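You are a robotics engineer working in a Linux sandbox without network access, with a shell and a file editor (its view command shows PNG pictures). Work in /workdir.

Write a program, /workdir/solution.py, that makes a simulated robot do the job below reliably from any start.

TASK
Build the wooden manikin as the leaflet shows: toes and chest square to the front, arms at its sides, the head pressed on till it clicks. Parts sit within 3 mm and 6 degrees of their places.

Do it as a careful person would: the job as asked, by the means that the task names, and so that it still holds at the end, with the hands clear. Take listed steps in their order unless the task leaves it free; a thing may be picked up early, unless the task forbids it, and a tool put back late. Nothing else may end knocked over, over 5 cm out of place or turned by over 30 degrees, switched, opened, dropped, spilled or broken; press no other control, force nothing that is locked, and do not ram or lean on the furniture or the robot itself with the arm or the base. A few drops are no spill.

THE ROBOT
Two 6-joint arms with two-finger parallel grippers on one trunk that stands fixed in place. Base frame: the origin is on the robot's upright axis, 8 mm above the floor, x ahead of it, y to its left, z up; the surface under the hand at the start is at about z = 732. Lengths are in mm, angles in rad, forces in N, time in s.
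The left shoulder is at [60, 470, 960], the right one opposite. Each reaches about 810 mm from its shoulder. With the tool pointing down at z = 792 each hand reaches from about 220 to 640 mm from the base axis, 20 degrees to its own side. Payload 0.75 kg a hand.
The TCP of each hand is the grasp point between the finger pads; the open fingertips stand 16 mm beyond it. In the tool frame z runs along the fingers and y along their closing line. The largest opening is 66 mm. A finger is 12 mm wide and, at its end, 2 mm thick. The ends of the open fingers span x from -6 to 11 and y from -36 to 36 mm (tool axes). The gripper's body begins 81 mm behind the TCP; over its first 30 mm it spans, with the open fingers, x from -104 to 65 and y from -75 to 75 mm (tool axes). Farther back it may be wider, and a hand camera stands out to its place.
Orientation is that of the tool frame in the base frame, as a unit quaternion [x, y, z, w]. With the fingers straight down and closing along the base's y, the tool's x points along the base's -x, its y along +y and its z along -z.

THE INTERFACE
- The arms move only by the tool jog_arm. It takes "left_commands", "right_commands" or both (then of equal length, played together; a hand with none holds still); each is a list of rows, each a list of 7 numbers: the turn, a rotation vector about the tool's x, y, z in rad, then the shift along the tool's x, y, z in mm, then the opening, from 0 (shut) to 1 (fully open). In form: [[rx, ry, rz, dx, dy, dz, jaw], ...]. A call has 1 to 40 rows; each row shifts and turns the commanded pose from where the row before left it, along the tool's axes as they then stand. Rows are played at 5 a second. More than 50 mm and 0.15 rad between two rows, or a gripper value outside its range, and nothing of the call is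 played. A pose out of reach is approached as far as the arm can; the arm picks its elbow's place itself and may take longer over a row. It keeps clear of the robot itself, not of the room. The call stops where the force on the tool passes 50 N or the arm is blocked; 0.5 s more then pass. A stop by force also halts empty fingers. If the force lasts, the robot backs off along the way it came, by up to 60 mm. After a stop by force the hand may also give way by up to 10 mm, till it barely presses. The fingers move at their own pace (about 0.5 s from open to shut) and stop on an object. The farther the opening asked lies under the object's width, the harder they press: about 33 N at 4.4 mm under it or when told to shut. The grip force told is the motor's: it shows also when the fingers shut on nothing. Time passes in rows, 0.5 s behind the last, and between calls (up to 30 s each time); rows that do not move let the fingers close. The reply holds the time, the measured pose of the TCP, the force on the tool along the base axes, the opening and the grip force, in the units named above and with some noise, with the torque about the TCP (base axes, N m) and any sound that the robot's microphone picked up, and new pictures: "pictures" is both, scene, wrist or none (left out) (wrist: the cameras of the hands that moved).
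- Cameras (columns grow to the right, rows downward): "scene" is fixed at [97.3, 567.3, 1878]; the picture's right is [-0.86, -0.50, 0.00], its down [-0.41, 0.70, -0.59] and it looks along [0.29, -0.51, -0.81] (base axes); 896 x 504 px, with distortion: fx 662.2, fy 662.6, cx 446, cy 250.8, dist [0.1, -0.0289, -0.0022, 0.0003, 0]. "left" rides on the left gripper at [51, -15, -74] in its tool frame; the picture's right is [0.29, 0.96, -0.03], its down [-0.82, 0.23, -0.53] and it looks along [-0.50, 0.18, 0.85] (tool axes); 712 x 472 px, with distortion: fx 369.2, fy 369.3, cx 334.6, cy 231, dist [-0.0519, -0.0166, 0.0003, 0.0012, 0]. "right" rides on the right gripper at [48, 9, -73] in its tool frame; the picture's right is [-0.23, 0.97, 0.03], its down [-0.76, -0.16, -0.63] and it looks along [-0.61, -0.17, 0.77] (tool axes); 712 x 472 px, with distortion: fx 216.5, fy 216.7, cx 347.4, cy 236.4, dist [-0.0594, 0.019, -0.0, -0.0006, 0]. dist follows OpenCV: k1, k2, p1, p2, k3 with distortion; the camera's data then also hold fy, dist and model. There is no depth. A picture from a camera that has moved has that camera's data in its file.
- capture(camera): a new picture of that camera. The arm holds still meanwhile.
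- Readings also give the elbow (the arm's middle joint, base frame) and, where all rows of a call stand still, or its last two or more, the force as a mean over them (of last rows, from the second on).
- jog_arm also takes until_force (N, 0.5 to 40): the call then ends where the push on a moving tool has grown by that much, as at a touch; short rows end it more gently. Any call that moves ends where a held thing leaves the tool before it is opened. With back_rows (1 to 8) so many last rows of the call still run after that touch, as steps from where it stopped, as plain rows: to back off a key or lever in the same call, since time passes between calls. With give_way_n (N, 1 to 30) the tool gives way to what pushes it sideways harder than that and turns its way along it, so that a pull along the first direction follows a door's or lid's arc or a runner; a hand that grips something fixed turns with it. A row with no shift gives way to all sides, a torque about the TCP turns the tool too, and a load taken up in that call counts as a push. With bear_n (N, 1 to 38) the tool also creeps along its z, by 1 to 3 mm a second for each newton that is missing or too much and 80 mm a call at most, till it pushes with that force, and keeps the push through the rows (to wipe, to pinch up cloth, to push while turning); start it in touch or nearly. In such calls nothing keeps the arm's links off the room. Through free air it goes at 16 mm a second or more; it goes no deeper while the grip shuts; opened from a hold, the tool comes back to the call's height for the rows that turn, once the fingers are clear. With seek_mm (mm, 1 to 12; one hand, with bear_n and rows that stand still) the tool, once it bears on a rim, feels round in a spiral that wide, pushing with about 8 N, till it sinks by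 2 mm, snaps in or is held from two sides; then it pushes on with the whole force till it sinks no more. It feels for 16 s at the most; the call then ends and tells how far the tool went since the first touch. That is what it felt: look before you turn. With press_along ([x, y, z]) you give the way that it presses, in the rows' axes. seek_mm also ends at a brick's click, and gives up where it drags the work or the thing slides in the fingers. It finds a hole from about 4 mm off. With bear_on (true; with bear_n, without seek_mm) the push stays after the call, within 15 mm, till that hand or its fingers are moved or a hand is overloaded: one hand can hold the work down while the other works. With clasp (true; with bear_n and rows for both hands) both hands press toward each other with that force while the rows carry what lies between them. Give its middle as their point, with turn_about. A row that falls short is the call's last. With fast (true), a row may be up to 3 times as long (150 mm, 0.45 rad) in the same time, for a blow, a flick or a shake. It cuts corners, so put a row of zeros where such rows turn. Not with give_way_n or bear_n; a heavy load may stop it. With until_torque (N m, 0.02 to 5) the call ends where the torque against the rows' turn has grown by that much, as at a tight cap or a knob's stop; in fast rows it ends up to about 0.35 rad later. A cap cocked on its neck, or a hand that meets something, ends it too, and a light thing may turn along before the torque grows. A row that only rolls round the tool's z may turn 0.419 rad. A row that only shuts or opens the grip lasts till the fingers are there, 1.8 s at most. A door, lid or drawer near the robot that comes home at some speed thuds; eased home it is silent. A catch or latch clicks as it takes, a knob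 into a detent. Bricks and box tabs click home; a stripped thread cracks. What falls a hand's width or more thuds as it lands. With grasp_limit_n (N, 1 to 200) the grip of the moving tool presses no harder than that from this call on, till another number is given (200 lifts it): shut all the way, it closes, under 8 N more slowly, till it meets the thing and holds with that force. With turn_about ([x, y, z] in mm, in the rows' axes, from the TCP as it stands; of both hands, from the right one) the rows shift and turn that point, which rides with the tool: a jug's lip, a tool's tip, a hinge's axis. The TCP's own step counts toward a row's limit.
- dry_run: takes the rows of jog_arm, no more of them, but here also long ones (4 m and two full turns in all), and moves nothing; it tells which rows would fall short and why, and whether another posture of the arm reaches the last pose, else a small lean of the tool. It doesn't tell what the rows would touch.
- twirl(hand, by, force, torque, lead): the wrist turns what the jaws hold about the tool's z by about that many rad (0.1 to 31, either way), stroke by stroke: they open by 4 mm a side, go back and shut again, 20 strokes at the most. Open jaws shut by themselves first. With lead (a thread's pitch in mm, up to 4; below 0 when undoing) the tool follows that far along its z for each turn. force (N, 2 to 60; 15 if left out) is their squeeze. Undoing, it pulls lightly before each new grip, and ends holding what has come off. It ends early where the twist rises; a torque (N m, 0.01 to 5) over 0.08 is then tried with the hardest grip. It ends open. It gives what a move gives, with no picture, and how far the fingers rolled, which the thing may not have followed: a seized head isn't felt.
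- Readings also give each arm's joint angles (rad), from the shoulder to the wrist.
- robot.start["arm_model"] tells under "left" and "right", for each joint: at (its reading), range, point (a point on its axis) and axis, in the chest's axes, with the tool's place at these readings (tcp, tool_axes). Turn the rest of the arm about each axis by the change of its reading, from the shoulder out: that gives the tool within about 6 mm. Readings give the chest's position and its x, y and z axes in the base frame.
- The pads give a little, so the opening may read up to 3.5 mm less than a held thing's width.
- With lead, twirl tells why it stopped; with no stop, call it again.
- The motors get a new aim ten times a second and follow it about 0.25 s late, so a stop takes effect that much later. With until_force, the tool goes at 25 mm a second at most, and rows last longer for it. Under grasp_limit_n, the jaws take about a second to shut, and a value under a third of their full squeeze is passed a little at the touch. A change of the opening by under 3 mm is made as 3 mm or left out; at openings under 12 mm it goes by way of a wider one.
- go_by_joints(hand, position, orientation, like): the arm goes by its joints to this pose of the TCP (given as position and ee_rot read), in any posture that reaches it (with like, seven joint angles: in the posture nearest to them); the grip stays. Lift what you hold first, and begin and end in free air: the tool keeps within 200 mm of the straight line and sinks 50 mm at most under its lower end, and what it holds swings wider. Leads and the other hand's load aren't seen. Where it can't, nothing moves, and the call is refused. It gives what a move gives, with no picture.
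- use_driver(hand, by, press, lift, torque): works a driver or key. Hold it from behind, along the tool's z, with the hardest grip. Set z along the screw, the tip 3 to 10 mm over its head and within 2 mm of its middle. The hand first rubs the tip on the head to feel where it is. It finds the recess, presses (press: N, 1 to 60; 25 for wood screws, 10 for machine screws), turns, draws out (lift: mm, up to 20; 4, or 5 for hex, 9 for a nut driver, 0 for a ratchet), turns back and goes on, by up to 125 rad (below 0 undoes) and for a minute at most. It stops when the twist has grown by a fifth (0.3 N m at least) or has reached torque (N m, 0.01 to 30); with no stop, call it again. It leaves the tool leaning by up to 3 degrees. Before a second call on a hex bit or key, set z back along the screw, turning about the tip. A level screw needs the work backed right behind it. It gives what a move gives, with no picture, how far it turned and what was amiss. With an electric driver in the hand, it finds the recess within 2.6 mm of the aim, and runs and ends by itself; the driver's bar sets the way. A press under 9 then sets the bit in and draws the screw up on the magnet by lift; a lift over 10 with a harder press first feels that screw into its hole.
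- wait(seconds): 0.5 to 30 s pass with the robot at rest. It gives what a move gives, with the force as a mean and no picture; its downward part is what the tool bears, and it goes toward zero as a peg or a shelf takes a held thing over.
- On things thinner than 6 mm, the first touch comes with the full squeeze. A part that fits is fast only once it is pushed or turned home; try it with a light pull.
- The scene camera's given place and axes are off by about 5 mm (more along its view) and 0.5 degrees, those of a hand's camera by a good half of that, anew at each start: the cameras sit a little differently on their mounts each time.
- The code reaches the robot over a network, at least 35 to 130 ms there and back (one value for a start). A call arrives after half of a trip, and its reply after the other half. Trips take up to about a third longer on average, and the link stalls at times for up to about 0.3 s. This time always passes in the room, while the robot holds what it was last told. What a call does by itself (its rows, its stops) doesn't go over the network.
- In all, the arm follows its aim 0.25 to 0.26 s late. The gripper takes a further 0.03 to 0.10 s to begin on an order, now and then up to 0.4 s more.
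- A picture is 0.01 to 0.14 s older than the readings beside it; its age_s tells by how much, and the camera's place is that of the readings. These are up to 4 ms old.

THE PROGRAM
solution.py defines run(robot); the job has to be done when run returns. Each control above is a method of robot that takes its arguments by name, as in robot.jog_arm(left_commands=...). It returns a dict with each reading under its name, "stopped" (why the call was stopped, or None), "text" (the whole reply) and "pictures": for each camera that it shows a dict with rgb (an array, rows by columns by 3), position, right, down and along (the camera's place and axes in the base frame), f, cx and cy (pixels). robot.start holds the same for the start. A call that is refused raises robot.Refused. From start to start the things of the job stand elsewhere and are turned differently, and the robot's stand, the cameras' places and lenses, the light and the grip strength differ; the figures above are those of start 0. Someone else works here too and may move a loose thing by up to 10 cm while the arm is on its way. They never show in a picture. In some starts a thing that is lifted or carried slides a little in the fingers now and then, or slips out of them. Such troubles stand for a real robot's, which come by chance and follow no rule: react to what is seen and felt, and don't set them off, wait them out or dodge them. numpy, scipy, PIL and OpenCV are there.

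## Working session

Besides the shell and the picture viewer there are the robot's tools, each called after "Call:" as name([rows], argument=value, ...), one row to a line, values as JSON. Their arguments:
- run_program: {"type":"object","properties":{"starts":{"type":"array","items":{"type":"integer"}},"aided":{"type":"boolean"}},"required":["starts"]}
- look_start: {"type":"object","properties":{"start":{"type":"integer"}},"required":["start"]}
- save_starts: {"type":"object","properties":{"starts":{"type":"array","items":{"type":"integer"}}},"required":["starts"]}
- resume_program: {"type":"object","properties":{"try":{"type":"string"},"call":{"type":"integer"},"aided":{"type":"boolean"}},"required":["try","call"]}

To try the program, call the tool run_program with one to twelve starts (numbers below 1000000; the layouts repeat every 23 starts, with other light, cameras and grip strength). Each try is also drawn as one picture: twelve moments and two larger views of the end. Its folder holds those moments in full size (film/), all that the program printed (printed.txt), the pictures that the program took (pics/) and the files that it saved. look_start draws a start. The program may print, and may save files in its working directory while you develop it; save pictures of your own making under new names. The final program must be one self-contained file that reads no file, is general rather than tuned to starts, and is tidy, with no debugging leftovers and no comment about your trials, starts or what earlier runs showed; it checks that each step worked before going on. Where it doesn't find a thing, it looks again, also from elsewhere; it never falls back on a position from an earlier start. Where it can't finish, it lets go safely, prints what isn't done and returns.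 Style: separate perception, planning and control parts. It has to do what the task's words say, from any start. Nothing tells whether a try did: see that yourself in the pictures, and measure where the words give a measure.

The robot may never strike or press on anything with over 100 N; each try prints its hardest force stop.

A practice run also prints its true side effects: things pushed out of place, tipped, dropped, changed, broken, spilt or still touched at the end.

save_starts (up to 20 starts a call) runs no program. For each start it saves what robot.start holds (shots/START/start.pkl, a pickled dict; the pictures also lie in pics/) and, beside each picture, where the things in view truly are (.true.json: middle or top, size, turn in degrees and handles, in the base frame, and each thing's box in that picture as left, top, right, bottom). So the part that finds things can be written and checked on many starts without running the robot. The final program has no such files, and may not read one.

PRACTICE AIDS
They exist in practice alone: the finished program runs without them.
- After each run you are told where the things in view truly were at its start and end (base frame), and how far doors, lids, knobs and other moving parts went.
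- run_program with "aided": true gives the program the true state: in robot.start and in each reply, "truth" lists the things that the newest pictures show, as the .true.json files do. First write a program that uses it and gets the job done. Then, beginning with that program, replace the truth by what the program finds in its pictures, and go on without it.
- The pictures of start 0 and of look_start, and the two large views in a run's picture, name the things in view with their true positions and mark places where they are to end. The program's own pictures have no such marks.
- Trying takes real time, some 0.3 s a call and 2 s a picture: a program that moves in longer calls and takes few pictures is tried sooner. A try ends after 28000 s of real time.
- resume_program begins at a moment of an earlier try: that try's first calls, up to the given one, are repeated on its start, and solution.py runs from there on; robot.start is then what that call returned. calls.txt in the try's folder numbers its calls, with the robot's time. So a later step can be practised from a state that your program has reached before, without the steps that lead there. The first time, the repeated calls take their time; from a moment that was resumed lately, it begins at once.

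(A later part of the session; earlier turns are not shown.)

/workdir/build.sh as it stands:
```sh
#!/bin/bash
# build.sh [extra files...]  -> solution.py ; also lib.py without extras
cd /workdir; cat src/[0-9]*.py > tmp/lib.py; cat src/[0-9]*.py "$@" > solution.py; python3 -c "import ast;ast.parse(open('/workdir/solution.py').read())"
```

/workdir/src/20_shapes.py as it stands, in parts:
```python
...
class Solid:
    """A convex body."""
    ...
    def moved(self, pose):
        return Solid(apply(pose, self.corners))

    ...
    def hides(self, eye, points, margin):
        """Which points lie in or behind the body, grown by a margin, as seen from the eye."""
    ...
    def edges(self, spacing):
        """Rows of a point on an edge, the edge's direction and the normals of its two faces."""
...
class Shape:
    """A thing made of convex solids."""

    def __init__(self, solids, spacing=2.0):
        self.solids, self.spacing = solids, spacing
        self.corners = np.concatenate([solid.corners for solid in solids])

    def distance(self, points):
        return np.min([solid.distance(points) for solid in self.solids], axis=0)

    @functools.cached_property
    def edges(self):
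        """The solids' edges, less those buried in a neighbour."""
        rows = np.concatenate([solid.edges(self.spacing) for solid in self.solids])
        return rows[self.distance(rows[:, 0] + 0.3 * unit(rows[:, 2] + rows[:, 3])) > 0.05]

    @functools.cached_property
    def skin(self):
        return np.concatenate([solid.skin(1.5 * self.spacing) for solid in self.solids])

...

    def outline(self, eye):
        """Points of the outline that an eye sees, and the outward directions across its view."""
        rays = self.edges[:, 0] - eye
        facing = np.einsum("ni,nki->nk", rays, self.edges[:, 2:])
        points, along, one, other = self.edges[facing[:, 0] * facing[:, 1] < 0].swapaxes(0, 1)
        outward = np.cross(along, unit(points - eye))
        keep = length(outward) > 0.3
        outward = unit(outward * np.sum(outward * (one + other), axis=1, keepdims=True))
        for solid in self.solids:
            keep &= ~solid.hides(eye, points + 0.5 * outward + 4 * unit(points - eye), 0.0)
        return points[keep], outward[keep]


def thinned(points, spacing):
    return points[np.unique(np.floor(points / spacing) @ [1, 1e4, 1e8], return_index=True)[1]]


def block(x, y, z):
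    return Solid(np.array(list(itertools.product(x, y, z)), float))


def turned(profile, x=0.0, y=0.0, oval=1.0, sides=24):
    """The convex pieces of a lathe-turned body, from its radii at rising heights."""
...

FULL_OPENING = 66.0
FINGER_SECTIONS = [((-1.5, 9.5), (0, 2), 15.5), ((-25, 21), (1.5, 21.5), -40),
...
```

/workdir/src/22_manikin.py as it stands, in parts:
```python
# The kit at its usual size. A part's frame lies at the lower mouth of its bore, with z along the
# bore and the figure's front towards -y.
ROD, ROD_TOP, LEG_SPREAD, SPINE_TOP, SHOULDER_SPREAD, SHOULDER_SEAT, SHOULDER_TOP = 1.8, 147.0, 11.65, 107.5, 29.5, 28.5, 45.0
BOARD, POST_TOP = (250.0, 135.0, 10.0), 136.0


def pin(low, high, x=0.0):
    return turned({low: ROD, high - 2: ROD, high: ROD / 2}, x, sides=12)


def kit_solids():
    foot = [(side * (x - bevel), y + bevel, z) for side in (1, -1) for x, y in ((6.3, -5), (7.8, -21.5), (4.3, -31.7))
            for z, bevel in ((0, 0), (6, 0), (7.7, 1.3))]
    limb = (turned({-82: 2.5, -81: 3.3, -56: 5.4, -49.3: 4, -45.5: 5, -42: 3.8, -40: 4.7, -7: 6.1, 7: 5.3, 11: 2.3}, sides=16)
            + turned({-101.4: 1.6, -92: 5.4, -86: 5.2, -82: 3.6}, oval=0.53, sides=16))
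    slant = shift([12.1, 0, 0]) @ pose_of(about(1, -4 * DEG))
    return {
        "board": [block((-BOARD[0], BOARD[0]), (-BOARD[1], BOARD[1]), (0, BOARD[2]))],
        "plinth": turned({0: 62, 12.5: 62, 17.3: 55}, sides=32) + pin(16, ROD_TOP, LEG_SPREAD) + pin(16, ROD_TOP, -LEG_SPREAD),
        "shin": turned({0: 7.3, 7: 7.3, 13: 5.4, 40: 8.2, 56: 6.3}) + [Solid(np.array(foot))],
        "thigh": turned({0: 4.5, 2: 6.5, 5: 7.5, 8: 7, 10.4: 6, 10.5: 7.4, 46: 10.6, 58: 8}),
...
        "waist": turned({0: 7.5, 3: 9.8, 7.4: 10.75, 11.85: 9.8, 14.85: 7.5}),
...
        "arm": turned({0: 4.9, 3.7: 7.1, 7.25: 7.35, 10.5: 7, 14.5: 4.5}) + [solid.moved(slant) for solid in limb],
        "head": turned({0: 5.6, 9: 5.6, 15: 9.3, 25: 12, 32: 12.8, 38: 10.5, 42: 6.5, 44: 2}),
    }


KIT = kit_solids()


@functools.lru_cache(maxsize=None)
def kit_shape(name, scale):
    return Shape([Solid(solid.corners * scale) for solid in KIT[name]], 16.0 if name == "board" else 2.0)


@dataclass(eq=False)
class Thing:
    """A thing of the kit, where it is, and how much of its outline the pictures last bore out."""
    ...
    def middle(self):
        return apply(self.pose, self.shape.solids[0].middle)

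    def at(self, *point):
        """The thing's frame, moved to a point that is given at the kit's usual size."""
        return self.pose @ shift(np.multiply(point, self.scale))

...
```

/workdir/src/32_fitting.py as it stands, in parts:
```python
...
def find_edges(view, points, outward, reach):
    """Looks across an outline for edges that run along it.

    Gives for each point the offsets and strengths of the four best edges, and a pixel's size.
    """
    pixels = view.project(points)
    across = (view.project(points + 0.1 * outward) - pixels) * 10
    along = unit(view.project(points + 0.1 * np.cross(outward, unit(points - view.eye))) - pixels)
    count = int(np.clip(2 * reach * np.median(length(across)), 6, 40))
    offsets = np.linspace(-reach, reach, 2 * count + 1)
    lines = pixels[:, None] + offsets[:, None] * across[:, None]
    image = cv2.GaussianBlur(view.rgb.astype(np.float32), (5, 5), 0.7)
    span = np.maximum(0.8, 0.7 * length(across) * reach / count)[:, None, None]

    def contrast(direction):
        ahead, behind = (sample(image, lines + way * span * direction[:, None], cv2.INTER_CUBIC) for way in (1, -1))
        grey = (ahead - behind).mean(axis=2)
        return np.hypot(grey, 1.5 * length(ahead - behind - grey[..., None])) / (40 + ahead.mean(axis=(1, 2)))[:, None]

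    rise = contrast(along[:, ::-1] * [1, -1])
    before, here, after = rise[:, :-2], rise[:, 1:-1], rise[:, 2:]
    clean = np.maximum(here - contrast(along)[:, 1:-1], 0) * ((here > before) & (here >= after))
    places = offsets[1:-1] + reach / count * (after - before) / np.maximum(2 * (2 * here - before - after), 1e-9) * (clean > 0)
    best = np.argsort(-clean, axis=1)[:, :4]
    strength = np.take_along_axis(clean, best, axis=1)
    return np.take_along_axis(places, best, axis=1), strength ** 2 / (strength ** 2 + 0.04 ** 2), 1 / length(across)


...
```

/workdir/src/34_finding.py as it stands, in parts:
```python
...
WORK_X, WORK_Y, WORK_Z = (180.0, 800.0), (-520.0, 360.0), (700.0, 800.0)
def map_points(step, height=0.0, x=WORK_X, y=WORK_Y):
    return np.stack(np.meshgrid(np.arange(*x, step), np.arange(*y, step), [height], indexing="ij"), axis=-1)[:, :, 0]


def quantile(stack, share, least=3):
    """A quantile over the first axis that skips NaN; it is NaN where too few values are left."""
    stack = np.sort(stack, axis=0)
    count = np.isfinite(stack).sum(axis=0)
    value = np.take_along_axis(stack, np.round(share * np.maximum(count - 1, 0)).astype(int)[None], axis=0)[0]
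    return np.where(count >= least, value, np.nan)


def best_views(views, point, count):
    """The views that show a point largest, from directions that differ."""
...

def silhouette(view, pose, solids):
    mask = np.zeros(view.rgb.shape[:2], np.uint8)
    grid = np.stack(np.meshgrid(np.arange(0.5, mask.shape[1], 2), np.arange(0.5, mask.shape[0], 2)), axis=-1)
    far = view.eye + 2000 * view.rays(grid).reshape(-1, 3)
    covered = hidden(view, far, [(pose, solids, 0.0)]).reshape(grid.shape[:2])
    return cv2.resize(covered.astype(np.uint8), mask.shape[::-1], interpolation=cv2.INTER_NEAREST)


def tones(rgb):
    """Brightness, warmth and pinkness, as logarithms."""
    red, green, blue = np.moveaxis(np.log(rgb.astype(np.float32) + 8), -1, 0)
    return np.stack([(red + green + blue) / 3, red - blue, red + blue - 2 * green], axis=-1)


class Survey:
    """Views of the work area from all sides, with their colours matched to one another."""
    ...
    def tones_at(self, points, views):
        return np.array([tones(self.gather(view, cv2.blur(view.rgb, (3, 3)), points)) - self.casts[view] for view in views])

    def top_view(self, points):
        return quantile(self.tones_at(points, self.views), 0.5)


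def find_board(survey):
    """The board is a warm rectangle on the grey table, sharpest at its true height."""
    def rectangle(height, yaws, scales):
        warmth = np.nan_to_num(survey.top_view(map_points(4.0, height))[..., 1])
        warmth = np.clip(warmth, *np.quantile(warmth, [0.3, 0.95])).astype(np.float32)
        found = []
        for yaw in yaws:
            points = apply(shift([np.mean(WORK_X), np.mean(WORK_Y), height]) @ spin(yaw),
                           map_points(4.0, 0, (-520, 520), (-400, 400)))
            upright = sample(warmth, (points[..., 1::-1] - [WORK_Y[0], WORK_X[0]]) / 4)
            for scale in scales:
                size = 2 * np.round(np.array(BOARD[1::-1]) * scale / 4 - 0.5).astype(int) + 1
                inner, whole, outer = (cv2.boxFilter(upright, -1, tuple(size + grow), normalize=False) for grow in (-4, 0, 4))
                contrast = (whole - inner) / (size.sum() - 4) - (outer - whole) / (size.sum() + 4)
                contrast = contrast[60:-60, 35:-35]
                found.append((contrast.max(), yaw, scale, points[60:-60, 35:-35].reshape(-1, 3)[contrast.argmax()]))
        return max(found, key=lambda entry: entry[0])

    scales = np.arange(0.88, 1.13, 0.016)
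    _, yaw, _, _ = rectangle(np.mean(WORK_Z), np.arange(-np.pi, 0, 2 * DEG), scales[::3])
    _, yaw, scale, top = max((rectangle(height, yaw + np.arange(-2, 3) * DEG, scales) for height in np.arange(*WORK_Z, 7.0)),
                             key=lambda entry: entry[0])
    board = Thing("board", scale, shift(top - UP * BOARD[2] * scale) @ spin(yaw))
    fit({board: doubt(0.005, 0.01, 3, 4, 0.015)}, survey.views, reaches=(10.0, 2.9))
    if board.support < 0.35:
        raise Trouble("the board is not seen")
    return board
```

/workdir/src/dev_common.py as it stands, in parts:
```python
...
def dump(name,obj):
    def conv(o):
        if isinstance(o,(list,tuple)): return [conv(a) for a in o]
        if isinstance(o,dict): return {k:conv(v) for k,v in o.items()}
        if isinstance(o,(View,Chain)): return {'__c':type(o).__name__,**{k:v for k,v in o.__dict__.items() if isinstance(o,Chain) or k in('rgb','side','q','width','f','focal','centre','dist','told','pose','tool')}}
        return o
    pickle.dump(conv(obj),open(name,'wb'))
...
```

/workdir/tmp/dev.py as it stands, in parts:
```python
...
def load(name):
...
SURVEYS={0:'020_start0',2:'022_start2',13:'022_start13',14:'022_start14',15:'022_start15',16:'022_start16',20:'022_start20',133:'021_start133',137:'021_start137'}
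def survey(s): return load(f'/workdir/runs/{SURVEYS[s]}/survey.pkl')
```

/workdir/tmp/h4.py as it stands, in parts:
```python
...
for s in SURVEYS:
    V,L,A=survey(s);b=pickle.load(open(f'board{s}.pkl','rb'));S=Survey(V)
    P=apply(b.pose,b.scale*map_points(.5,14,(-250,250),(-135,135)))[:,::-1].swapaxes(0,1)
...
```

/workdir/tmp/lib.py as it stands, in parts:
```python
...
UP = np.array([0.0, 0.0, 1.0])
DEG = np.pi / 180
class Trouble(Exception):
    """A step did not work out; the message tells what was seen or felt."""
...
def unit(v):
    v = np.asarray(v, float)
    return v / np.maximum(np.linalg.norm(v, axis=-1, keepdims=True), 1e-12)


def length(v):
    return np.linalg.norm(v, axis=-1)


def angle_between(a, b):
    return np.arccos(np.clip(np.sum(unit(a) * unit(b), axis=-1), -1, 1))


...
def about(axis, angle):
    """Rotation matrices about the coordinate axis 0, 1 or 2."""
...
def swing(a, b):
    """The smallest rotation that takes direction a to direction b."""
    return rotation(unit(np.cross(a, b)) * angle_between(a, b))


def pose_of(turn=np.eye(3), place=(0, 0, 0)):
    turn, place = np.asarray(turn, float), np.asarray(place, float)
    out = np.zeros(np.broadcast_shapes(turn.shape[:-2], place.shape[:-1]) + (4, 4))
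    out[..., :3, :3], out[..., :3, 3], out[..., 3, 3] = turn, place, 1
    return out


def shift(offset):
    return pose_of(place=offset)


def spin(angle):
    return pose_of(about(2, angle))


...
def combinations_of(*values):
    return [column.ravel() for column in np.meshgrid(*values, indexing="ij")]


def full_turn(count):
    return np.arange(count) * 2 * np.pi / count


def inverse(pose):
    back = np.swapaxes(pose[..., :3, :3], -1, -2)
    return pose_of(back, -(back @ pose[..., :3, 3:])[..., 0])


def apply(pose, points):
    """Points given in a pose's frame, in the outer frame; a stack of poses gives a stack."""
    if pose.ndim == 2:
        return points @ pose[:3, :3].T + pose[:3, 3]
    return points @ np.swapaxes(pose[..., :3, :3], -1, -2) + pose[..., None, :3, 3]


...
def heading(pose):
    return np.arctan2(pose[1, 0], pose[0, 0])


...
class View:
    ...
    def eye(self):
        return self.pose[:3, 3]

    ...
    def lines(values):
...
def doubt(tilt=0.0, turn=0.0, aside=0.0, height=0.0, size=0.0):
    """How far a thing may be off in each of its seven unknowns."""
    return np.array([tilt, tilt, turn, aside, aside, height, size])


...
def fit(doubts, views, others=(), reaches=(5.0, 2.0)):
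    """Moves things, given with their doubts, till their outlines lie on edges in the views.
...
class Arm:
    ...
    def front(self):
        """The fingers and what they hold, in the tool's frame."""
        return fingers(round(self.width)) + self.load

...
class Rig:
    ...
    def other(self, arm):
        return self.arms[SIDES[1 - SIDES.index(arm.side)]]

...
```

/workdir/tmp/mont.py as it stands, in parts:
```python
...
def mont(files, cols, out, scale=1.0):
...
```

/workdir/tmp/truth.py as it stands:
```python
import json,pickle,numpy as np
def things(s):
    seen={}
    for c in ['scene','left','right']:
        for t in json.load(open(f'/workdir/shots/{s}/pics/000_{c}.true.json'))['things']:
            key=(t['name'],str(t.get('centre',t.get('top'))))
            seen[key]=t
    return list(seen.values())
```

```bash
cd /workdir && python3 - <<'E'
p='src/20_shapes.py';s=open(p).read()
s=s.replace('''    """A thing made of convex solids."""

    def __init__(self, solids, spacing=2.0):
        self.solids, self.spacing = solids, spacing
''','''    """Convex solids, and marks on their upward faces as rows of a point and a direction."""

    def __init__(self, solids, marks, spacing):
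        self.solids, self.marks, self.spacing = solids, marks, spacing
''')
a=s.index('    def outline(self, eye)');b=s.index('def thinned')
s=s[:a]+'''    def outline(self, eye):
        """Points of the outline and the marks that an eye sees, and directions across them."""
        facing = np.einsum("ni,nki->nk", self.edges[:, 0] - eye, self.edges[:, 2:])
        rim = self.edges[facing[:, 0] * facing[:, 1] < 0]
        marks = self.marks[unit(eye - self.marks[:, 0])[:, 2] > 0.35]
        points, along = np.concatenate([rim[:, :2], marks]).swapaxes(0, 1)
        rays = unit(points - eye)
        across = np.cross(along, rays)
        keep, across = length(across) > 0.3, unit(across)
        probes = np.concatenate([rim[:, 0] + 0.5 * unit(rim[:, 2] + rim[:, 3]) + 4 * rays[:len(rim)], marks[:, 0] + 0.3 * UP])
        for solid in self.solids:
            keep &= ~solid.hides(eye, probes, 0.0)
        return points[keep], across[keep]


'''+s[b:]
s=s.replace('''FULL_OPENING = 66.0''','''def loop(corners, count):
    """Marks along a closed line, so many to each of its sides."""
    corners = np.array(corners, float)
    sides = np.roll(corners, -1, axis=0) - corners
    return np.concatenate([np.stack([corners + (k + 0.5) / count * sides, unit(sides)], axis=1) for k in range(count)])


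FULL_OPENING = 66.0''')
open(p,'w').write(s)
p='src/22_manikin.py';s=open(p).read()
a=s.index('@dataclass')
s='''# The kit at its usual size. A part's frame lies at the lower mouth of its bore, with z along the
# bore and the figure's front towards -y.
HEIGHT = {"plinth": 17.3, "shin": 56.0, "thigh": 58.0, "hip": 32.7, "waist": 14.85, "chest": 48.0, "arm": 14.5}
ROD_TOP, LEG_SPREAD, SPINE_TOP = 147.0, 11.65, 107.5
SHOULDER_SPREAD, SHOULDER_SEAT, SHOULDER_TOP = 29.5, 28.5, 45.0
BOARD = (250.0, 135.0, 10.0)
POSTS, POST_SEAT = [(-215, 90), (180, 70)], 120.0
PEGS = [(-60, 60), (40, 60), (105, 50), (-162, 40), (-138, 40), (-190, -70), (-120, -70), (120, -70), (190, -70)]
LABEL = [(x, y, HEIGHT["plinth"]) for x, y in ((-21, -35.5), (21, -35.5), (21, -48.5), (-21, -48.5))]
ROUND_PARTS = ("thigh", "waist", "head")


def pin(low, high, x=0.0, y=0.0):
    return turned({low: 1.8, high - 2: 1.8, high: 0.9}, x, y, sides=12)


def kit_solids():
    disc = turned({0: 62, 12.5: 62, HEIGHT["plinth"]: 55}, sides=32)
    foot = [(side * (x - bevel), y + bevel, z) for side in (1, -1) for x, y in ((6.3, -5), (7.8, -21.5), (4.3, -31.7))
            for z, bevel in ((0, 0), (6, 0), (7.7, 1.3))]
    limb = (turned({-82: 2.5, -81: 3.3, -56: 5.4, -49.3: 4, -45.5: 5, -42: 3.8, -40: 4.7, -7: 6.1, 7: 5.3, 11: 2.3}, sides=16)
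            + turned({-101.4: 1.6, -92: 5.4, -86: 5.2, -82: 3.6}, oval=0.53, sides=16))
    slant = shift([12.1, 0, 0]) @ pose_of(about(1, -4 * DEG))
    return {
        "board": ([block((-BOARD[0], BOARD[0]), (-BOARD[1], BOARD[1]), (0, BOARD[2]))]
                  + [turned({BOARD[2]: 3.5, POST_SEAT: 3.5}, x, y, sides=12)[0] for x, y in POSTS]),
        "disc": disc,
        "plinth": disc + pin(17, ROD_TOP, LEG_SPREAD) + pin(17, ROD_TOP, -LEG_SPREAD),
        "shin": turned({0: 7.3, 7: 7.3, 13: 5.4, 40: 8.2, 56: 6.3})[::-1] + [Solid(np.array(foot))],
        "thigh": turned({0: 4.5, 2: 6.5, 5: 7.5, 8: 7, 10.4: 6, 10.5: 7.4, 46: 10.6, 58: 8})[::-1],
        "hip": turned({0: 13.3, 8: 14.9, 20: 13.3, 31.5: 9.8, 32.7: 8}, oval=1.6) + pin(32, SPINE_TOP),
        "waist": turned({0: 7.5, 3: 9.8, 7.4: 10.75, 11.85: 9.8, 14.85: 7.5}),
        "chest": (turned({0: 9.3, 30: 13.3, 40: 14, 45: 11.3, 48: 5.3}, oval=1.5) + [block((-33, 33), (-4, 4), (26, SHOULDER_SEAT))]
                  + pin(28, SHOULDER_TOP, SHOULDER_SPREAD) + pin(28, SHOULDER_TOP, -SHOULDER_SPREAD)),
        "arm": turned({0: 4.9, 3.7: 7.1, 7.25: 7.35, 10.5: 7, 14.5: 4.5}) + [solid.moved(slant) for solid in limb],
        "head": turned({0: 5.6, 9: 5.6, 15: 9.3, 25: 12, 32: 12.8, 38: 10.5, 42: 6.5, 44: 2})[::-1],
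    }


KIT = kit_solids()


@functools.lru_cache(maxsize=None)
def kit_shape(name, scale):
    marks = np.zeros((0, 2, 3))
    if name == "plinth":
        marks = loop(LABEL, 10)
    elif name in HEIGHT and name != "hip":
        marks = loop(about(2, full_turn(12)) @ [2.4, 0, HEIGHT[name]], 1)
    return Shape([Solid(solid.corners * scale) for solid in KIT[name]], marks * [[scale], [1]],
                 12.0 if name == "board" else 2.0)


'''+s[a:]
open(p,'w').write(s)
p='src/34_finding.py';s=open(p).read()
s=s.replace('''    board = Thing("board", scale, shift(top - UP * BOARD[2] * scale) @ spin(yaw))
    fit({board: doubt(0.005, 0.01, 3, 4, 0.015)}, survey.views, reaches=(10.0, 2.9))
''','''    ways = [Thing("board", scale, shift(top - UP * BOARD[2] * scale) @ spin(yaw + turn)) for turn in (0, np.pi)]
    for board in ways:
        fit({board: doubt(0.005, 0.01, 3, 4, 0.015)}, survey.views, reaches=(10.0, 2.9))
    board = max(ways, key=lambda one: one.support)
''')
s+='''def find_plinth(survey, board):
    """The plinth is a disc of darker, redder wood; its white label marks the front."""
    scale = board.scale
    points = map_points(3.0, board.at(0, 0, 20)[2, 3])
    wood = np.nanmedian(survey.top_view(apply(board.at(0, 0, BOARD[2]), map_points(8.0, 0, (-200, 200), (-100, 100)))), axis=(0, 1))
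    gap = np.nan_to_num(survey.top_view(points) - wood)
    odd = (np.clip(length(gap * [1, 2, 3]) / 0.3, 0, 1) * (gap[..., 1] > -0.12)).astype(np.float32)
    radii = length(map_points(3.0, 0, (-84, 85), (-84, 85))) / (62 * scale)
    inside, ring = (radii > 0.7) & (radii < 0.97), (radii > 1.03) & (radii < 1.2)
    top = points.reshape(-1, 3)[cv2.filter2D(odd, -1, inside / inside.sum() - ring / ring.sum()).argmax()]
    views = best_views(survey.views, top, 16)
    disc = Thing("disc", scale, shift(top - 14 * scale * UP))
    fit({disc: doubt(0.08, 0, 3, 4)}, views, reaches=(10.0, 5.0, 2.5))
    turns = full_turn(120)
    patch = map_points(3.0, HEIGHT["plinth"], (-19.5, 20), (-46.5, -36)).reshape(-1, 3) * scale
    whiteness = np.nan_to_num(survey.top_view(apply(disc.pose @ spin(turns), patch)) @ [1, -1, 0]).mean(axis=1)
    plinth = Thing("plinth", scale, disc.pose @ spin(turns[whiteness.argmax()]))
    fit({plinth: doubt(0.02, 0.05, 1, 1)}, views)
    if plinth.support < 0.35:
        raise Trouble("the plinth is not seen")
    return plinth


'''
open(p,'w').write(s)
E
./build.sh; cd tmp; cat > h3.py <<'E'
from dev import *
from truth import things
ims=[]
for s in SURVEYS:
    V,L,A=survey(s);t0=time.time();S=Survey(V)
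    try: b=find_board(S);p=find_plinth(S,b)
    except Trouble as e: print(s,e);continue
    T=[t for t in things(s%23) if 'board' in t['name']][0];B=shift(np.array(T['centre'])-UP*T['size'][2]/2)@spin(T['yaw']*DEG)@inverse(b.pose)
    U=[t for t in things(s%23) if 'plinth' in t['name']][0];P=B@p.at(0,0,73.5)
    print(s,round(b.scale*500,1),T['size'][0],round(b.support,2),P[:3,3]-U['centre'],round(heading(P)/DEG-U['yaw'],1),round(angle_between(P[:3,2],UP)/DEG,1),U['tilt'],round(p.support,2),(inverse(b.pose)@p.pose)[:3,3]/b.scale,round(time.time()-t0,1))
    pickle.dump((b,p),open(f'board{s}.pkl','wb'))
    ims.append(S.top_view(apply(p.pose,b.scale*map_points(.2,17.3,(-30,30),(-60,-25)))[:,::-1].swapaxes(0,1))[...,0])
m=np.exp(np.mean(ims,0));print(np.round(np.gradient(m[60:120].mean(0)),1).argsort()[[-1,0]]*.2-30,-25.2-np.gradient(m[:,[50,52,54,246,248,250]].mean(1)).argsort()[[-1,0]]*.2)
mont([np.exp(i).clip(0,255).astype(np.uint8)[...,None].repeat(3,2) for i in ims],5,'m1.png')
E
python3 h3.py
```

```text
0 512.9 513.0 0.65 [-0.1   0.15  1.2 ] 0.0 0.2 0 0.69 [  3.15 -88.24  11.03] 6.3
2 512.8 512.0 0.61 [-0.41 -0.17  2.42] -0.1 0.3 0 0.68 [   3.01 -117.05   11.26] 6.4
13 478.6 479.0 0.63 [ 0.36 -0.84  1.15] 0.3 8.5 8 0.67 [ 146.32 -141.63   10.  ] 6.2
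14 505.6 505.0 0.62 [-0.94 -0.61  1.56] -0.1 8.5 8 0.68 [ -95.05 -141.65    9.45] 6.0
15 468.1 468.0 0.69 [-0.58  2.11  1.96] 0.6 7.1 7 0.76 [  74.51 -154.76    8.72] 5.4
16 500.5 500.0 0.63 [0.23 0.41 0.64] -0.4 0.2 0 0.75 [  16.35 -122.52   11.07] 5.2
20 514.7 515.0 0.66 [-0.49  0.9   1.13] 0.4 0.2 0 0.72 [  1.65 -47.79  11.14] 5.1
133 498.9 499.0 0.64 [-0.86 -0.36  1.12] 0.7 0.2 0 0.72 [ -22.2  -132.37   10.81] 5.8
137 472.8 473.0 0.68 [ 0.29 -0.16  1.57] -0.2 7.7 8 0.76 [ -18.94 -147.5     9.73] 5.3
[-20.4  20.4] [-35.  -48.4]
```

View /workdir/tmp/m1.png

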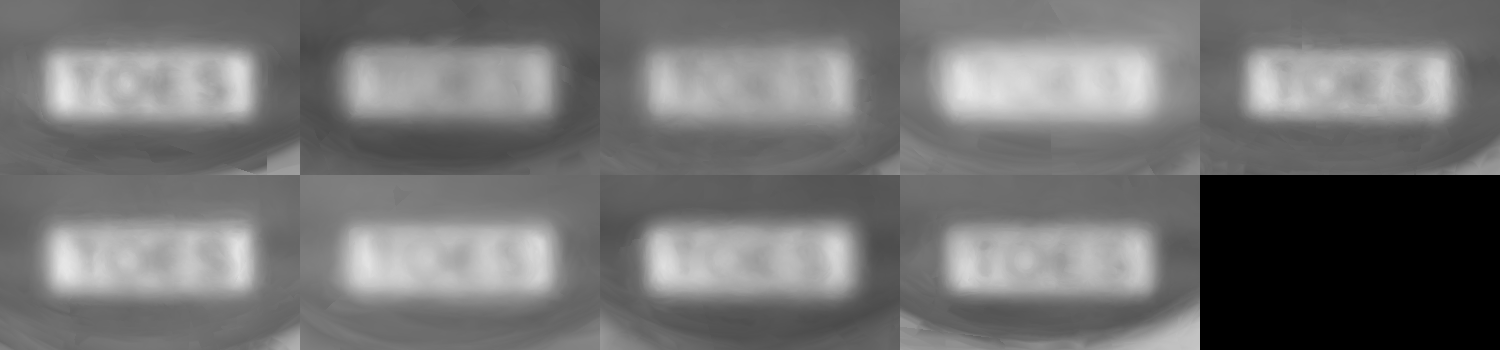

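```bash
cd /workdir && python3 - <<'E'
p='src/22_manikin.py';s=open(p).read()
s=s.replace("((-21, -35.5), (21, -35.5), (21, -48.5), (-21, -48.5))","((-20.5, -35), (20.5, -35), (20.5, -48.5), (-20.5, -48.5))")
s=s.replace('''@dataclass(eq=False)''','''@functools.lru_cache(maxsize=None)
def resting_poses(name, scale):
    """The ways in which a part can rest on the plane z = 0, with its weight over the origin."""
    shape = kit_shape(name, scale)
    hull, weight = Solid(shape.corners), shape.filling.mean(axis=0)
    heights = -(hull.normals @ weight + hull.levels)
    steady = hull.distance(weight + hull.normals * heights[:, None]) < 0.02
    downs = [-UP] * (name != "arm")
    for down in hull.normals[steady & (heights < 30)][np.argsort(heights[steady & (heights < 30)])]:
        if name in ROUND_PARTS:
            down = np.array([length(down[:2]), 0, down[2]])
        if all(angle_between(down, other) > 0.5 for other in downs):
            downs.append(down)
    turns = [swing(down + [1e-6, 0, 0], -UP) for down in downs]
    return [pose_of(turn, [*-(turn @ weight)[:2], -(shape.corners @ turn[2]).min()]) for turn in turns]


@dataclass(eq=False)''')
open(p,'w').write(s)
p='src/20_shapes.py';s=open(p).read()
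a=s.index('    @functools.cached_property\n    def filling');b=s.index('    def outline')
s=s[:a]+'''    def layer(self, inner, outer, step):
        """Points of a grid whose distance from the surface lies in the given range."""
        low, high = self.corners.min(axis=0) - outer, self.corners.max(axis=0) + outer
        grid = np.array(combinations_of(*(np.arange(a, b, step) for a, b in zip(low, high)))).T
        grid += (low + high) / 2 - grid.mean(axis=0)
        distance = self.distance(grid)
        return grid[(distance > inner) & (distance < outer)]

    @functools.cached_property
    def filling(self):
        return self.layer(-np.inf, 0.0, 2.0)

'''+s[b:]
open(p,'w').write(s)
p='src/34_finding.py';s=open(p).read()
a=s.index('def silhouette');b=s.index('def tones')
s=s[:a]+s[b:]
s+='''def over_board(board, points, margin=0.0):
    return np.all(np.abs(apply(inverse(board.pose), points)[..., :2]) < np.multiply(BOARD[:2], board.scale) + margin, axis=-1)


def over_plinth(plinth, points, margin=0.0):
    return length((points - plinth.middle)[..., :2]) < 62 * plinth.scale + margin


def on_ground(board, plinth, points):
    """The places on the table, the board or the plinth that lie straight under or over points."""
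    height = np.select([over_plinth(plinth, points), over_board(board, points)],
                       [plinth.at(0, 0, HEIGHT["plinth"])[2, 3], board.at(0, 0, BOARD[2])[2, 3]], board.pose[2, 3])
    return np.concatenate([points[..., :2], height[..., None]], axis=-1)


def woodiness(survey, board, plinth, points):
    """For a grid of points, from 0 to 1: do nearly all views show a part's pale wood there?"""
    samples = on_ground(board, plinth, apply(board.pose, map_points(8.0, 0, (-310, 310), (-190, 190))))
    regions = [~over_board(board, samples, 10) & ~over_plinth(plinth, samples, 10),
               over_board(board, samples, -10) & ~over_plinth(plinth, samples, 10), over_plinth(plinth, samples, -10)]
    seen = survey.tones_at(samples, survey.views).transpose(1, 2, 0, 3)
    grounds = np.array([quantile(seen[region], 0.5, 30) for region in regions]).swapaxes(0, 1)
    votes = []
    for view, (table, wood, dark) in zip(survey.views, np.where(np.isnan(grounds), quantile(grounds, 0.5, 1), grounds)):
        tone = survey.tones_at(points, [view])[0]
        behind = view.eye + (points - view.eye) * (plinth.middle[2] - 8 - view.eye[2]) / (points[..., 2:] - view.eye[2])
        warm = 1.5 * (tone[..., 1] - table[1]) / (wood[1] - table[1]) - 0.3
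        unlike_board = length(np.maximum((tone - wood - [0.2, 0, 0]) / [0.15, 0.12, -0.1], 0)) - 0.2
        unlike_plinth = (tone - dark) @ [4, 0, -6] - 1
        unlike = np.select([over_plinth(plinth, behind, 8), over_board(board, behind, 8)], [unlike_plinth, unlike_board], 1)
        votes.append(np.clip(np.minimum(warm, unlike), 0, 1).astype(np.float32))
    return np.nan_to_num(quantile(np.array(votes), 0.25))


def guess_parts(survey, board, plinth, names):
    """Places and attitudes in which the named parts would fill the space that looks like wood."""
    step = 2.5
    columns = on_ground(board, plinth, map_points(step))
    occupied = np.maximum(*(woodiness(survey, board, plinth, columns + UP * z) for z in (6, 16))) > 0.4
    occupied &= over_board(board, columns, 130)
    near = ndimage.binary_dilation(occupied, iterations=3)
    space = np.zeros((*near.shape, 34), np.float32)
    origin = np.array([WORK_X[0], WORK_Y[0], board.pose[2, 3]])
    cells = columns[near][:, None] * [1, 1, 0] + np.outer(origin[2] + step * np.arange(33), UP)
    space[near, :-1] = woodiness(survey, board, plinth, cells) * (cells[..., 2] > columns[near][:, 2:] - 1)
    guesses, chance = [], np.random.default_rng(0)
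    for name in names:
        shape = kit_shape(name, board.scale)
        inside, around = shape.filling, shape.layer(3.0, 12.0, 4.0)
        weight = 8 * len(around) / len(inside)
        probes = np.concatenate([chance.choice(inside, 120), chance.choice(around, 200)])
        for rest in resting_poses(name, board.scale):
            poses = spin(full_turn(1 if name in ROUND_PARTS and abs(rest[2, 2]) > 0.99 else 24)) @ rest
            overlap = np.zeros((len(poses), *near.shape))
            for row, pose in zip(overlap, poses):
                offsets = apply(pose, probes)
                values = space.take(np.round((columns[occupied] - origin) / step).astype(int) @ space.strides // 4
                                    + np.round(offsets / step).astype(int)[:, None] @ space.strides // 4, mode="clip")
                row[occupied] = values[:120].mean(axis=0) / (1 + weight * (values * (offsets[:, 2:] > 3))[120:].mean(axis=0))
            best = overlap.max(axis=0)
            for i, j in np.argwhere((best == ndimage.maximum_filter(best, 11)) & (best > 0.25)):
                guesses.append(Thing(name, board.scale, shift(columns[i, j]) @ poses[overlap[:, i, j].argmax()], best[i, j]))
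    return sorted(guesses, key=lambda guess: -guess.support)


'''
open(p,'w').write(s)
E
./build.sh; cd tmp; cat >> dev.py <<'E'
def true_things(s,b):
    from truth import things
    TT=things(s%23);T=[t for t in TT if 'board' in t['name']][0];B=b.pose@inverse(shift(np.array(T['centre'])-UP*T['size'][2]/2)@spin(T['yaw']*DEG))
    return [(t['name'].replace('manikin ','').split()[0],apply(B,np.array(t['centre'])),t['yaw'],t['tilt']) for t in TT if 'centre' in t and 'yaw' in t]
def boxc(t): c=t.shape.corners;return apply(t.pose,(c.min(0)+c.max(0))/2)
E
cat > h5.py <<'E'
from dev import *
N=['shin','thigh','hip','waist','chest','head','arm']
for n in N: print(n,[np.round(-p[2,:3],2).tolist() for p in resting_poses(n,1.)])
for s in SURVEYS:
    V,L,A=survey(s);t0=time.time();S=Survey(V);b,p=pickle.load(open(f'board{s}.pkl','rb'))
    G=guess_parts(S,b,p,N[:6]);T=true_things(s,b);print(s,len(G),round(time.time()-t0,1))
    used=set()
    for n,c,y,ti in T:
        if n not in N[:6]: continue
        g=[g for g in G if length(boxc(g)-c)<25];used|=set(g);ok=[x for x in g if x.name==n]
        print('   ',n,ti,'|',*(f'{x.name} {x.support:.2f} t{angle_between(x.pose[:3,2],UP)/DEG:.0f} d{length(boxc(x)-c):.0f},' for x in g[:2])) if not g or g[0].name!=n or g[0].support<.6 or len(g)>1 and g[1].support>g[0].support-.08 or length(boxc(g[0])-c)>4 else 0
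    print('    false',[(g.name,round(g.support,2),boxc(g).round()) for g in G if g not in used][:2])
E
python3 h5.py
```

```text
shin [[0.0, -0.0, -1.0], [-1.0, 0.02, -0.02], [1.0, 0.02, -0.02], [0.13, 0.99, -0.02], [0.0, -0.89, 0.45]]
thigh [[0.0, -0.0, -1.0], [1.0, -0.0, -0.07], [0.0, -0.0, 1.0]]
hip [[0.0, -0.0, -1.0], [-0.08, -0.99, 0.13], [-0.08, 0.99, 0.13]]
waist [[0.0, -0.0, -1.0], [0.0, -0.0, 1.0], [0.8, -0.0, -0.61], [0.8, -0.0, 0.61]]
chest [[0.0, -0.0, -1.0], [-0.09, -0.99, -0.13], [-0.09, 0.99, -0.13], [0.0, -0.0, 1.0], [-0.81, -0.0, -0.59], [0.81, -0.0, -0.59]]
head [[0.0, -0.0, -1.0], [0.97, -0.0, -0.25], [0.0, -0.0, 1.0]]
arm [[0.1, 1.0, -0.0], [0.1, -1.0, -0.0], [0.98, 0.2, 0.05], [-0.97, -0.13, -0.23]]
0 449 5.3
    shin 0 | shin 0.76 t0 d3, thigh 0.71 t0 d10,
    shin 0 | thigh 0.77 t0 d12, thigh 0.73 t180 d11,
    hip 0 | hip 0.53 t0 d1,
    waist 0 | waist 0.95 t127 d3, waist 0.92 t53 d3,
    chest 0 | chest 0.72 t180 d3, chest 0.72 t0 d1,
    false [('chest', np.float64(0.8), array([542.,  -0., 767.])), ('hip', np.float64(0.79), array([503.,   3., 752.]))]
2 459 3.8
    shin 0 | thigh 0.74 t180 d11, thigh 0.73 t0 d11,
    thigh 0 | thigh 0.82 t0 d3, thigh 0.77 t180 d3,
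    shin 88 | head 0.66 t76 d21, thigh 0.60 t86 d12,
    thigh 0 | chest 0.62 t0 d5, chest 0.60 t180 d5,
    hip 0 | hip 0.54 t0 d2,
    waist 0 | waist 0.88 t127 d4, waist 0.86 t53 d4,
    chest 0 | chest 0.81 t0 d2, chest 0.78 t180 d2,
    head 0 | chest 0.76 t0 d3, chest 0.74 t180 d3,
    false [('chest', np.float64(0.78), array([448., -18., 777.])), ('hip', np.float64(0.77), array([409., -22., 761.]))]
13 434 4.9
    shin 0 | thigh 0.77 t0 d12, thigh 0.72 t180 d12,
    thigh 0 | thigh 0.85 t0 d4, thigh 0.73 t180 d4,
    shin 0 | shin 0.80 t0 d1, thigh 0.73 t180 d10,
    waist 0 | waist 0.96 t127 d5, waist 0.96 t53 d5,
    chest 0 | chest 0.78 t0 d2, chest 0.71 t180 d2,
    false [('hip', np.float64(0.78), array([ 365., -125.,  749.])), ('hip', np.float64(0.75), array([ 322., -106.,  749.]))]
14 467 4.8
    shin 0 | thigh 0.67 t180 d11, thigh 0.66 t0 d11,
    shin 0 | thigh 0.72 t0 d10, shin 0.69 t0 d3,
    hip 0 | hip 0.46 t0 d4,
    waist 0 | waist 0.78 t127 d4, waist 0.76 t53 d4,
    chest 55 | chest 0.71 t54 d1, chest 0.68 t54 d3,
    head 77 | chest 0.71 t82 d4, chest 0.69 t82 d3,
    false [('hip', np.float64(0.75), array([ 546., -190.,  767.])), ('hip', np.float64(0.72), array([ 584., -128.,  767.]))]
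15 386 4.2
    shin 88 | thigh 0.71 t86 d10, shin 0.67 t89 d3,
    shin 0 | shin 0.69 t0 d2, thigh 0.66 t180 d11,
    thigh 0 | chest 0.63 t180 d5, chest 0.63 t54 d7,
    hip 0 | hip 0.53 t0 d3, thigh 0.36 t180 d24,
    waist 0 | waist 0.93 t127 d4, waist 0.92 t53 d4,
    chest 0 | chest 0.71 t180 d2, chest 0.68 t0 d2,
    head 76 | head 0.71 t76 d3, chest 0.68 t82 d3,
    false [('chest', np.float64(0.84), array([290., 180., 756.])), ('hip', np.float64(0.74), array([ 587., -156.,  751.]))]
16 424 3.5
    shin 0 | thigh 0.78 t0 d10, thigh 0.73 t180 d13,
    shin 0 | thigh 0.80 t0 d11, shin 0.79 t0 d2,
    thigh 0 | thigh 0.81 t0 d2, thigh 0.75 t180 d2,
    hip 0 | hip 0.54 t0 d2,
    waist 0 | waist 0.93 t180 d1, waist 0.92 t53 d3,
    chest 83 | chest 0.76 t82 d2, chest 0.70 t82 d2,
    head 0 | chest 0.69 t0 d4, head 0.66 t0 d2,
    false [('hip', np.float64(0.74), array([ 445., -156.,  751.])), ('chest', np.float64(0.72), array([ 485., -166.,  755.]))]
20 547 6.3
    shin 88 | thigh 0.76 t86 d12, waist 0.65 t53 d22,
    thigh 0 | thigh 0.61 t0 d1, thigh 0.60 t180 d4,
    hip 0 | hip 0.55 t0 d2,
    waist 0 | waist 0.89 t53 d3, waist 0.88 t127 d2,
    chest 0 | chest 0.76 t0 d1, chest 0.72 t180 d3,
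    head 77 | head 0.72 t76 d2, thigh 0.64 t86 d2,
    false [('hip', np.float64(0.81), array([410., 205., 762.])), ('hip', np.float64(0.79), array([415., 210., 762.]))]
133 406 3.7
    shin 88 | thigh 0.74 t86 d10, waist 0.63 t53 d17,
    shin 0 | thigh 0.72 t180 d11, shin 0.72 t0 d1,
    thigh 0 | thigh 0.67 t0 d2, thigh 0.62 t180 d2,
    waist 0 | waist 0.82 t127 d4, waist 0.79 t53 d4,
    chest 0 | chest 0.78 t0 d2, chest 0.76 t180 d1,
    head 0 | chest 0.73 t0 d2, chest 0.70 t180 d2,
    false [('hip', np.float64(0.78), array([403.,  95., 751.])), ('chest', np.float64(0.76), array([368., 105., 767.]))]
137 359 4.7
    shin 0 | thigh 0.77 t0 d11, shin 0.73 t0 d1,
    thigh 0 | thigh 0.77 t0 d3, thigh 0.72 t180 d3,
    shin 0 | thigh 0.61 t180 d11, head 0.58 t0 d10,
    thigh 0 | thigh 0.75 t180 d2, thigh 0.73 t0 d2,
    waist 0 | waist 0.92 t53 d4, waist 0.91 t127 d4,
    chest 83 | chest 0.68 t82 d10, chest 0.67 t82 d10,
    head 77 | thigh 0.46 t86 d5, head 0.45 t76 d4,
    false [('hip', np.float64(0.79), array([635.,   9., 752.])), ('chest', np.float64(0.77), array([608.,  33., 767.]))]
```

```bash
cd /workdir && python3 - <<'E'
p='src/32_fitting.py';s=open(p).read()
s=s.replace('''    image = cv2.GaussianBlur(view.rgb.astype(np.float32), (5, 5), 0.7)
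''','''    (left, top), (right, bottom) = np.maximum(lines.min(axis=(0, 1)) - 6, 0).astype(int), lines.max(axis=(0, 1)).astype(int) + 7
    image = cv2.GaussianBlur(view.rgb[top:bottom, left:right].astype(np.float32), (5, 5), 0.7)
    lines -= [left, top]
''')
open(p,'w').write(s)
p='src/34_finding.py';s=open(p).read()
s+='''def resting_doubt(part, board):
    """A part that reaches over the board's edge may lean; one that lies may have rolled."""
    corners = over_board(board, apply(part.pose, part.shape.corners))
    if abs(part.pose[2, 2]) > 0.98:
        return doubt(0.03, 0.2, 2.5, 1.0)
    return doubt(0.2, 0.2, 2.5, 1.2 if corners.all() or not corners.any() else 3.5)


def overlapping(one, other):
    return length(one.middle - other.middle) < 130 and any(
        np.mean(b.shape.distance(apply(inverse(b.pose) @ a.pose, a.shape.filling)) < 0) > 0.1 for a, b in ((one, other), (other, one)))


def find_parts(survey, board, plinth, names, known):
    """Finds as many as it can of the named parts, apart from the things that are known already."""
    guesses = [guess for guess in guess_parts(survey, board, plinth, sorted(set(names)))
               if not any(overlapping(guess, thing) for thing in known)]
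    guesses = [guess for guess in guesses if guess.support > max(
        [0.35] + [0.62 * other.support for other in guesses if length(other.middle - guess.middle) < 30])]
    if "arm" in names:
        guesses += [Thing("arm", board.scale, board.at(*post, POST_SEAT) @ spin(turn) @ pose_of(about(1, 3 * DEG)), 0.7)
                    for post in POSTS for turn in full_turn(12)]
    merit = {}
    for guess in guesses:
        fullness = guess.support
        fit({guess: resting_doubt(guess, board)}, best_views(survey.views, guess.middle, 8), [board, plinth])
        merit[guess] = guess.support + 0.15 * fullness
    found = []
    for guess in sorted(guesses, key=lambda guess: -merit[guess]):
        wanted = sum(part.name == guess.name for part in found) < names.count(guess.name)
        if wanted and guess.support > 0.4 and not any(overlapping(guess, thing) for thing in found + known):
            found.append(guess)
    for part in found:
        fit({part: resting_doubt(part, board)}, best_views(survey.views, part.middle, 14), [board, plinth, *found, *known], (2.5,))
    DEBUG.append(merit)
    return found


DEBUG = []


'''
open(p,'w').write(s)
E
./build.sh; cd tmp; cat > h5.py <<'E'
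from dev import *
N=['shin','thigh','arm']*2+['hip','waist','chest','head']
for s in [int(a) for a in sys.argv[1:]] or SURVEYS:
    V,L,A=survey(s);t0=time.time();S=Survey(V);b,p=pickle.load(open(f'board{s}.pkl','rb'))
    F=find_parts(S,b,p,N,[]);M=lib.DEBUG[-1];T=true_things(s,b);print(s,len(M),len(F),round(time.time()-t0,1));o=[]
    pickle.dump(F,open(f'parts{s}.pkl','wb'))
    for f in F:
        n,c,y,ti=min(T,key=lambda t:length(t[1]-boxc(f)));tt=angle_between(f.pose[:3,2],UP)/DEG
        r=max([g for g in M if length(g.middle-f.middle)<35 and (g.name!=f.name or angle_between(g.pose[:3,2],f.pose[:3,2])>.5 or f.name in('shin','arm') and angle_between(g.pose[:3,0],f.pose[:3,0])>.5)],key=M.get,default=f)
        bad=n!=f.name or length(c-boxc(f))>4 or abs(tt-ti)>6
        if bad or M[f]-M[r]<.1: print('  ','BAD' if bad else '',f.name,n,boxc(f)-c,round(tt),ti,'sup %.2f merit %.2f rival %s t%d %.2f'%(f.support,M[f],r.name,angle_between(r.pose[:3,2],UP)/DEG,M[r]))
        o.append(f'{f.name[:2]} {f.support:.2f} {(boxc(f)-c)[2]:.1f}')
    print('  ',*o,sep='|')
E
(python3 h5.py 0 2 13 14 > o1.txt & python3 h5.py 15 16 20 133 137 > o2.txt; wait; cat o1.txt o2.txt)
```

```text
Still running in the background as job /tmp/bash_jobs.1000/4330af8e7eb9 (pid 4369).
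```

```bash
cd /workdir/tmp; top -bn1 | head -12; cat o1.txt o2.txt; env | grep -i -E "thread|omp"
```

```text
top - 02:33:37 up  3:07,  0 users,  load average: 4.12, 3.49, 2.00
Tasks: 91 total, 3 running, 88 sleep, 0 d-sleep, 0 stopped, 0 zombie
%Cpu(s):100.0 us,  0.0 sy,  0.0 ni,  0.0 id,  0.0 wa,  0.0 hi,  0.0 si,  0.0 st 
MiB Mem :   3983.7 total,   3027.6 free,    722.3 used,    459.6 buff/cache     
MiB Swap:      0.0 total,      0.0 free,      0.0 used.   3261.4 avail Mem 

  PID USER      PR  NI    VIRT    RES    SHR S  %CPU  %MEM     TIME+ COMMAND
 4378 agent     20   0  720484 254700  56360 R  99.9   6.2   9:48.72 python3.13
 4379 agent     20   0  703428 238356  56392 R  99.9   5.8   9:52.14 python3.13
    1 root      10 -10   65388  13348  10032 S   0.0   0.3   0:33.75 process_a+
    2 root      20   0       0      0      0 S   0.0   0.0   0:00.00 kthreadd
    3 root      20   0       0      0      0 S   0.0   0.0   0:00.00 pool_work+
```

```bash
kill -- -$(cat /tmp/bash_jobs.1000/4330af8e7eb9/pid); cd /workdir/tmp; sed -i '1i import os;os.environ["OPENBLAS_NUM_THREADS"]="1"' dev.py; echo "cv2.setNumThreads(1)" >> dev.py; timeout 300 python3 -m cProfile -s cumtime h5.py 0 | head -50 | cut -c1-170
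```

```text
0 176 9 21.9
   BAD waist waist [0.76 0.77 0.9 ] 179 0 sup 0.70 merit 0.83 rival waist t0 0.81
  |wa 0.70 0.9|sh 0.66 1.1|hi 0.68 0.9|th 0.59 1.6|ar 0.65 1.7|th 0.58 1.9|sh 0.54 1.7|he 0.52 1.6|ar 0.56 2.7
         12504998 function calls (12486742 primitive calls) in 22.412 seconds

   Ordered by: cumulative time

   ncalls  tottime  percall  cumtime  percall filename:lineno(function)
    532/1    0.004    0.000   22.413   22.413 {built-in method builtins.exec}
        1    0.002    0.002   22.413   22.413 h5.py:1(<module>)
        1    0.215    0.215   21.572   21.572 lib.py:956(find_parts)
      185    3.158    0.017   11.407    0.062 lib.py:720(fit)
      361    0.138    0.000    6.100    0.017 lib.py:696(outline_evidence)
        1    0.826    0.826    5.549    5.549 lib.py:912(guess_parts)
   785824    4.537    0.000    4.537    0.000 {method 'reduce' of 'numpy.ufunc' objects}
        3    0.563    0.188    3.393    1.131 lib.py:893(woodiness)
     2942    0.352    0.000    3.007    0.001 lib.py:661(find_edges)
   482108    1.325    0.000    2.932    0.000 _linalg.py:2623(norm)
   322971    0.192    0.000    2.532    0.000 lib.py:39(length)
      185    0.010    0.000    2.328    0.013 lib.py:770(best_views)
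    43890    0.927    0.000    1.869    0.000 lib.py:248(hides)
     3636    0.007    0.000    1.677    0.000 {built-in method builtins.max}
    20607    0.119    0.000    1.669    0.000 lib.py:775(merit)
      109    0.073    0.001    1.634    0.015 lib.py:817(tones_at)
    67672    0.027    0.000    1.505    0.000 {method 'sum' of 'numpy.ndarray' objects}
    67672    0.016    0.000    1.478    0.000 _methods.py:49(_sum)
     7096    0.054    0.000    1.473    0.000 lib.py:650(hidden)
    69237    0.185    0.000    1.426    0.000 lib.py:43(angle_between)
      245    0.114    0.000    1.405    0.006 lib.py:810(gather)
    18558    0.030    0.000    1.379    0.000 lib.py:530(project)
        3    0.001    0.000    1.313    0.438 lib.py:916(<genexpr>)
     5884    0.138    0.000    1.256    0.000 lib.py:677(contrast)
   517585    1.217    0.000    1.217    0.000 lib.py:109(apply)
     2942    0.196    0.000    1.199    0.000 lib.py:314(outline)
       72    0.002    0.000    1.132    0.016 __init__.py:1(<module>)
   463919    0.158    0.000    1.088    0.000 lib.py:459(middle)
     3476    1.029    0.000    1.029    0.000 {method 'take' of 'numpy.ndarray' objects}
   159137    0.359    0.000    1.024    0.000 lib.py:34(unit)
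    18558    0.714    0.000    0.983    0.000 lib.py:506(to_pixels)
     9662    0.268    0.000    0.790    0.000 lib.py:546(shows)
    12258    0.009    0.000    0.643    0.000 lib.py:646(sample)
    17652    0.166    0.000    0.642    0.000 lib.py:678(<genexpr>)
    12258    0.614    0.000    0.614    0.000 {remap}
    23562    0.011    0.000    0.576    0.000 {method 'max' of 'numpy.ndarray' objects}
    23631    0.006    0.000    0.566    0.000 _methods.py:41(_amax)
   153290    0.116    0.000    0.519    0.000 fromnumeric.py:2241(clip)
    30010    0.296    0.000    0.502    0.000 _linalg.py:382(solve)
   194013    0.083    0.000    0.481    0.000 fromnumeric.py:51(_wrapfunc)
    652/2    0.002    0.000    0.467    0.233 <frozen importlib._bootstrap>:1349(_find_and_load)
    650/2    0.002    0.000    0.467    0.233 <frozen importlib._bootstrap>:1304(_find_and_load_unlocked)
```

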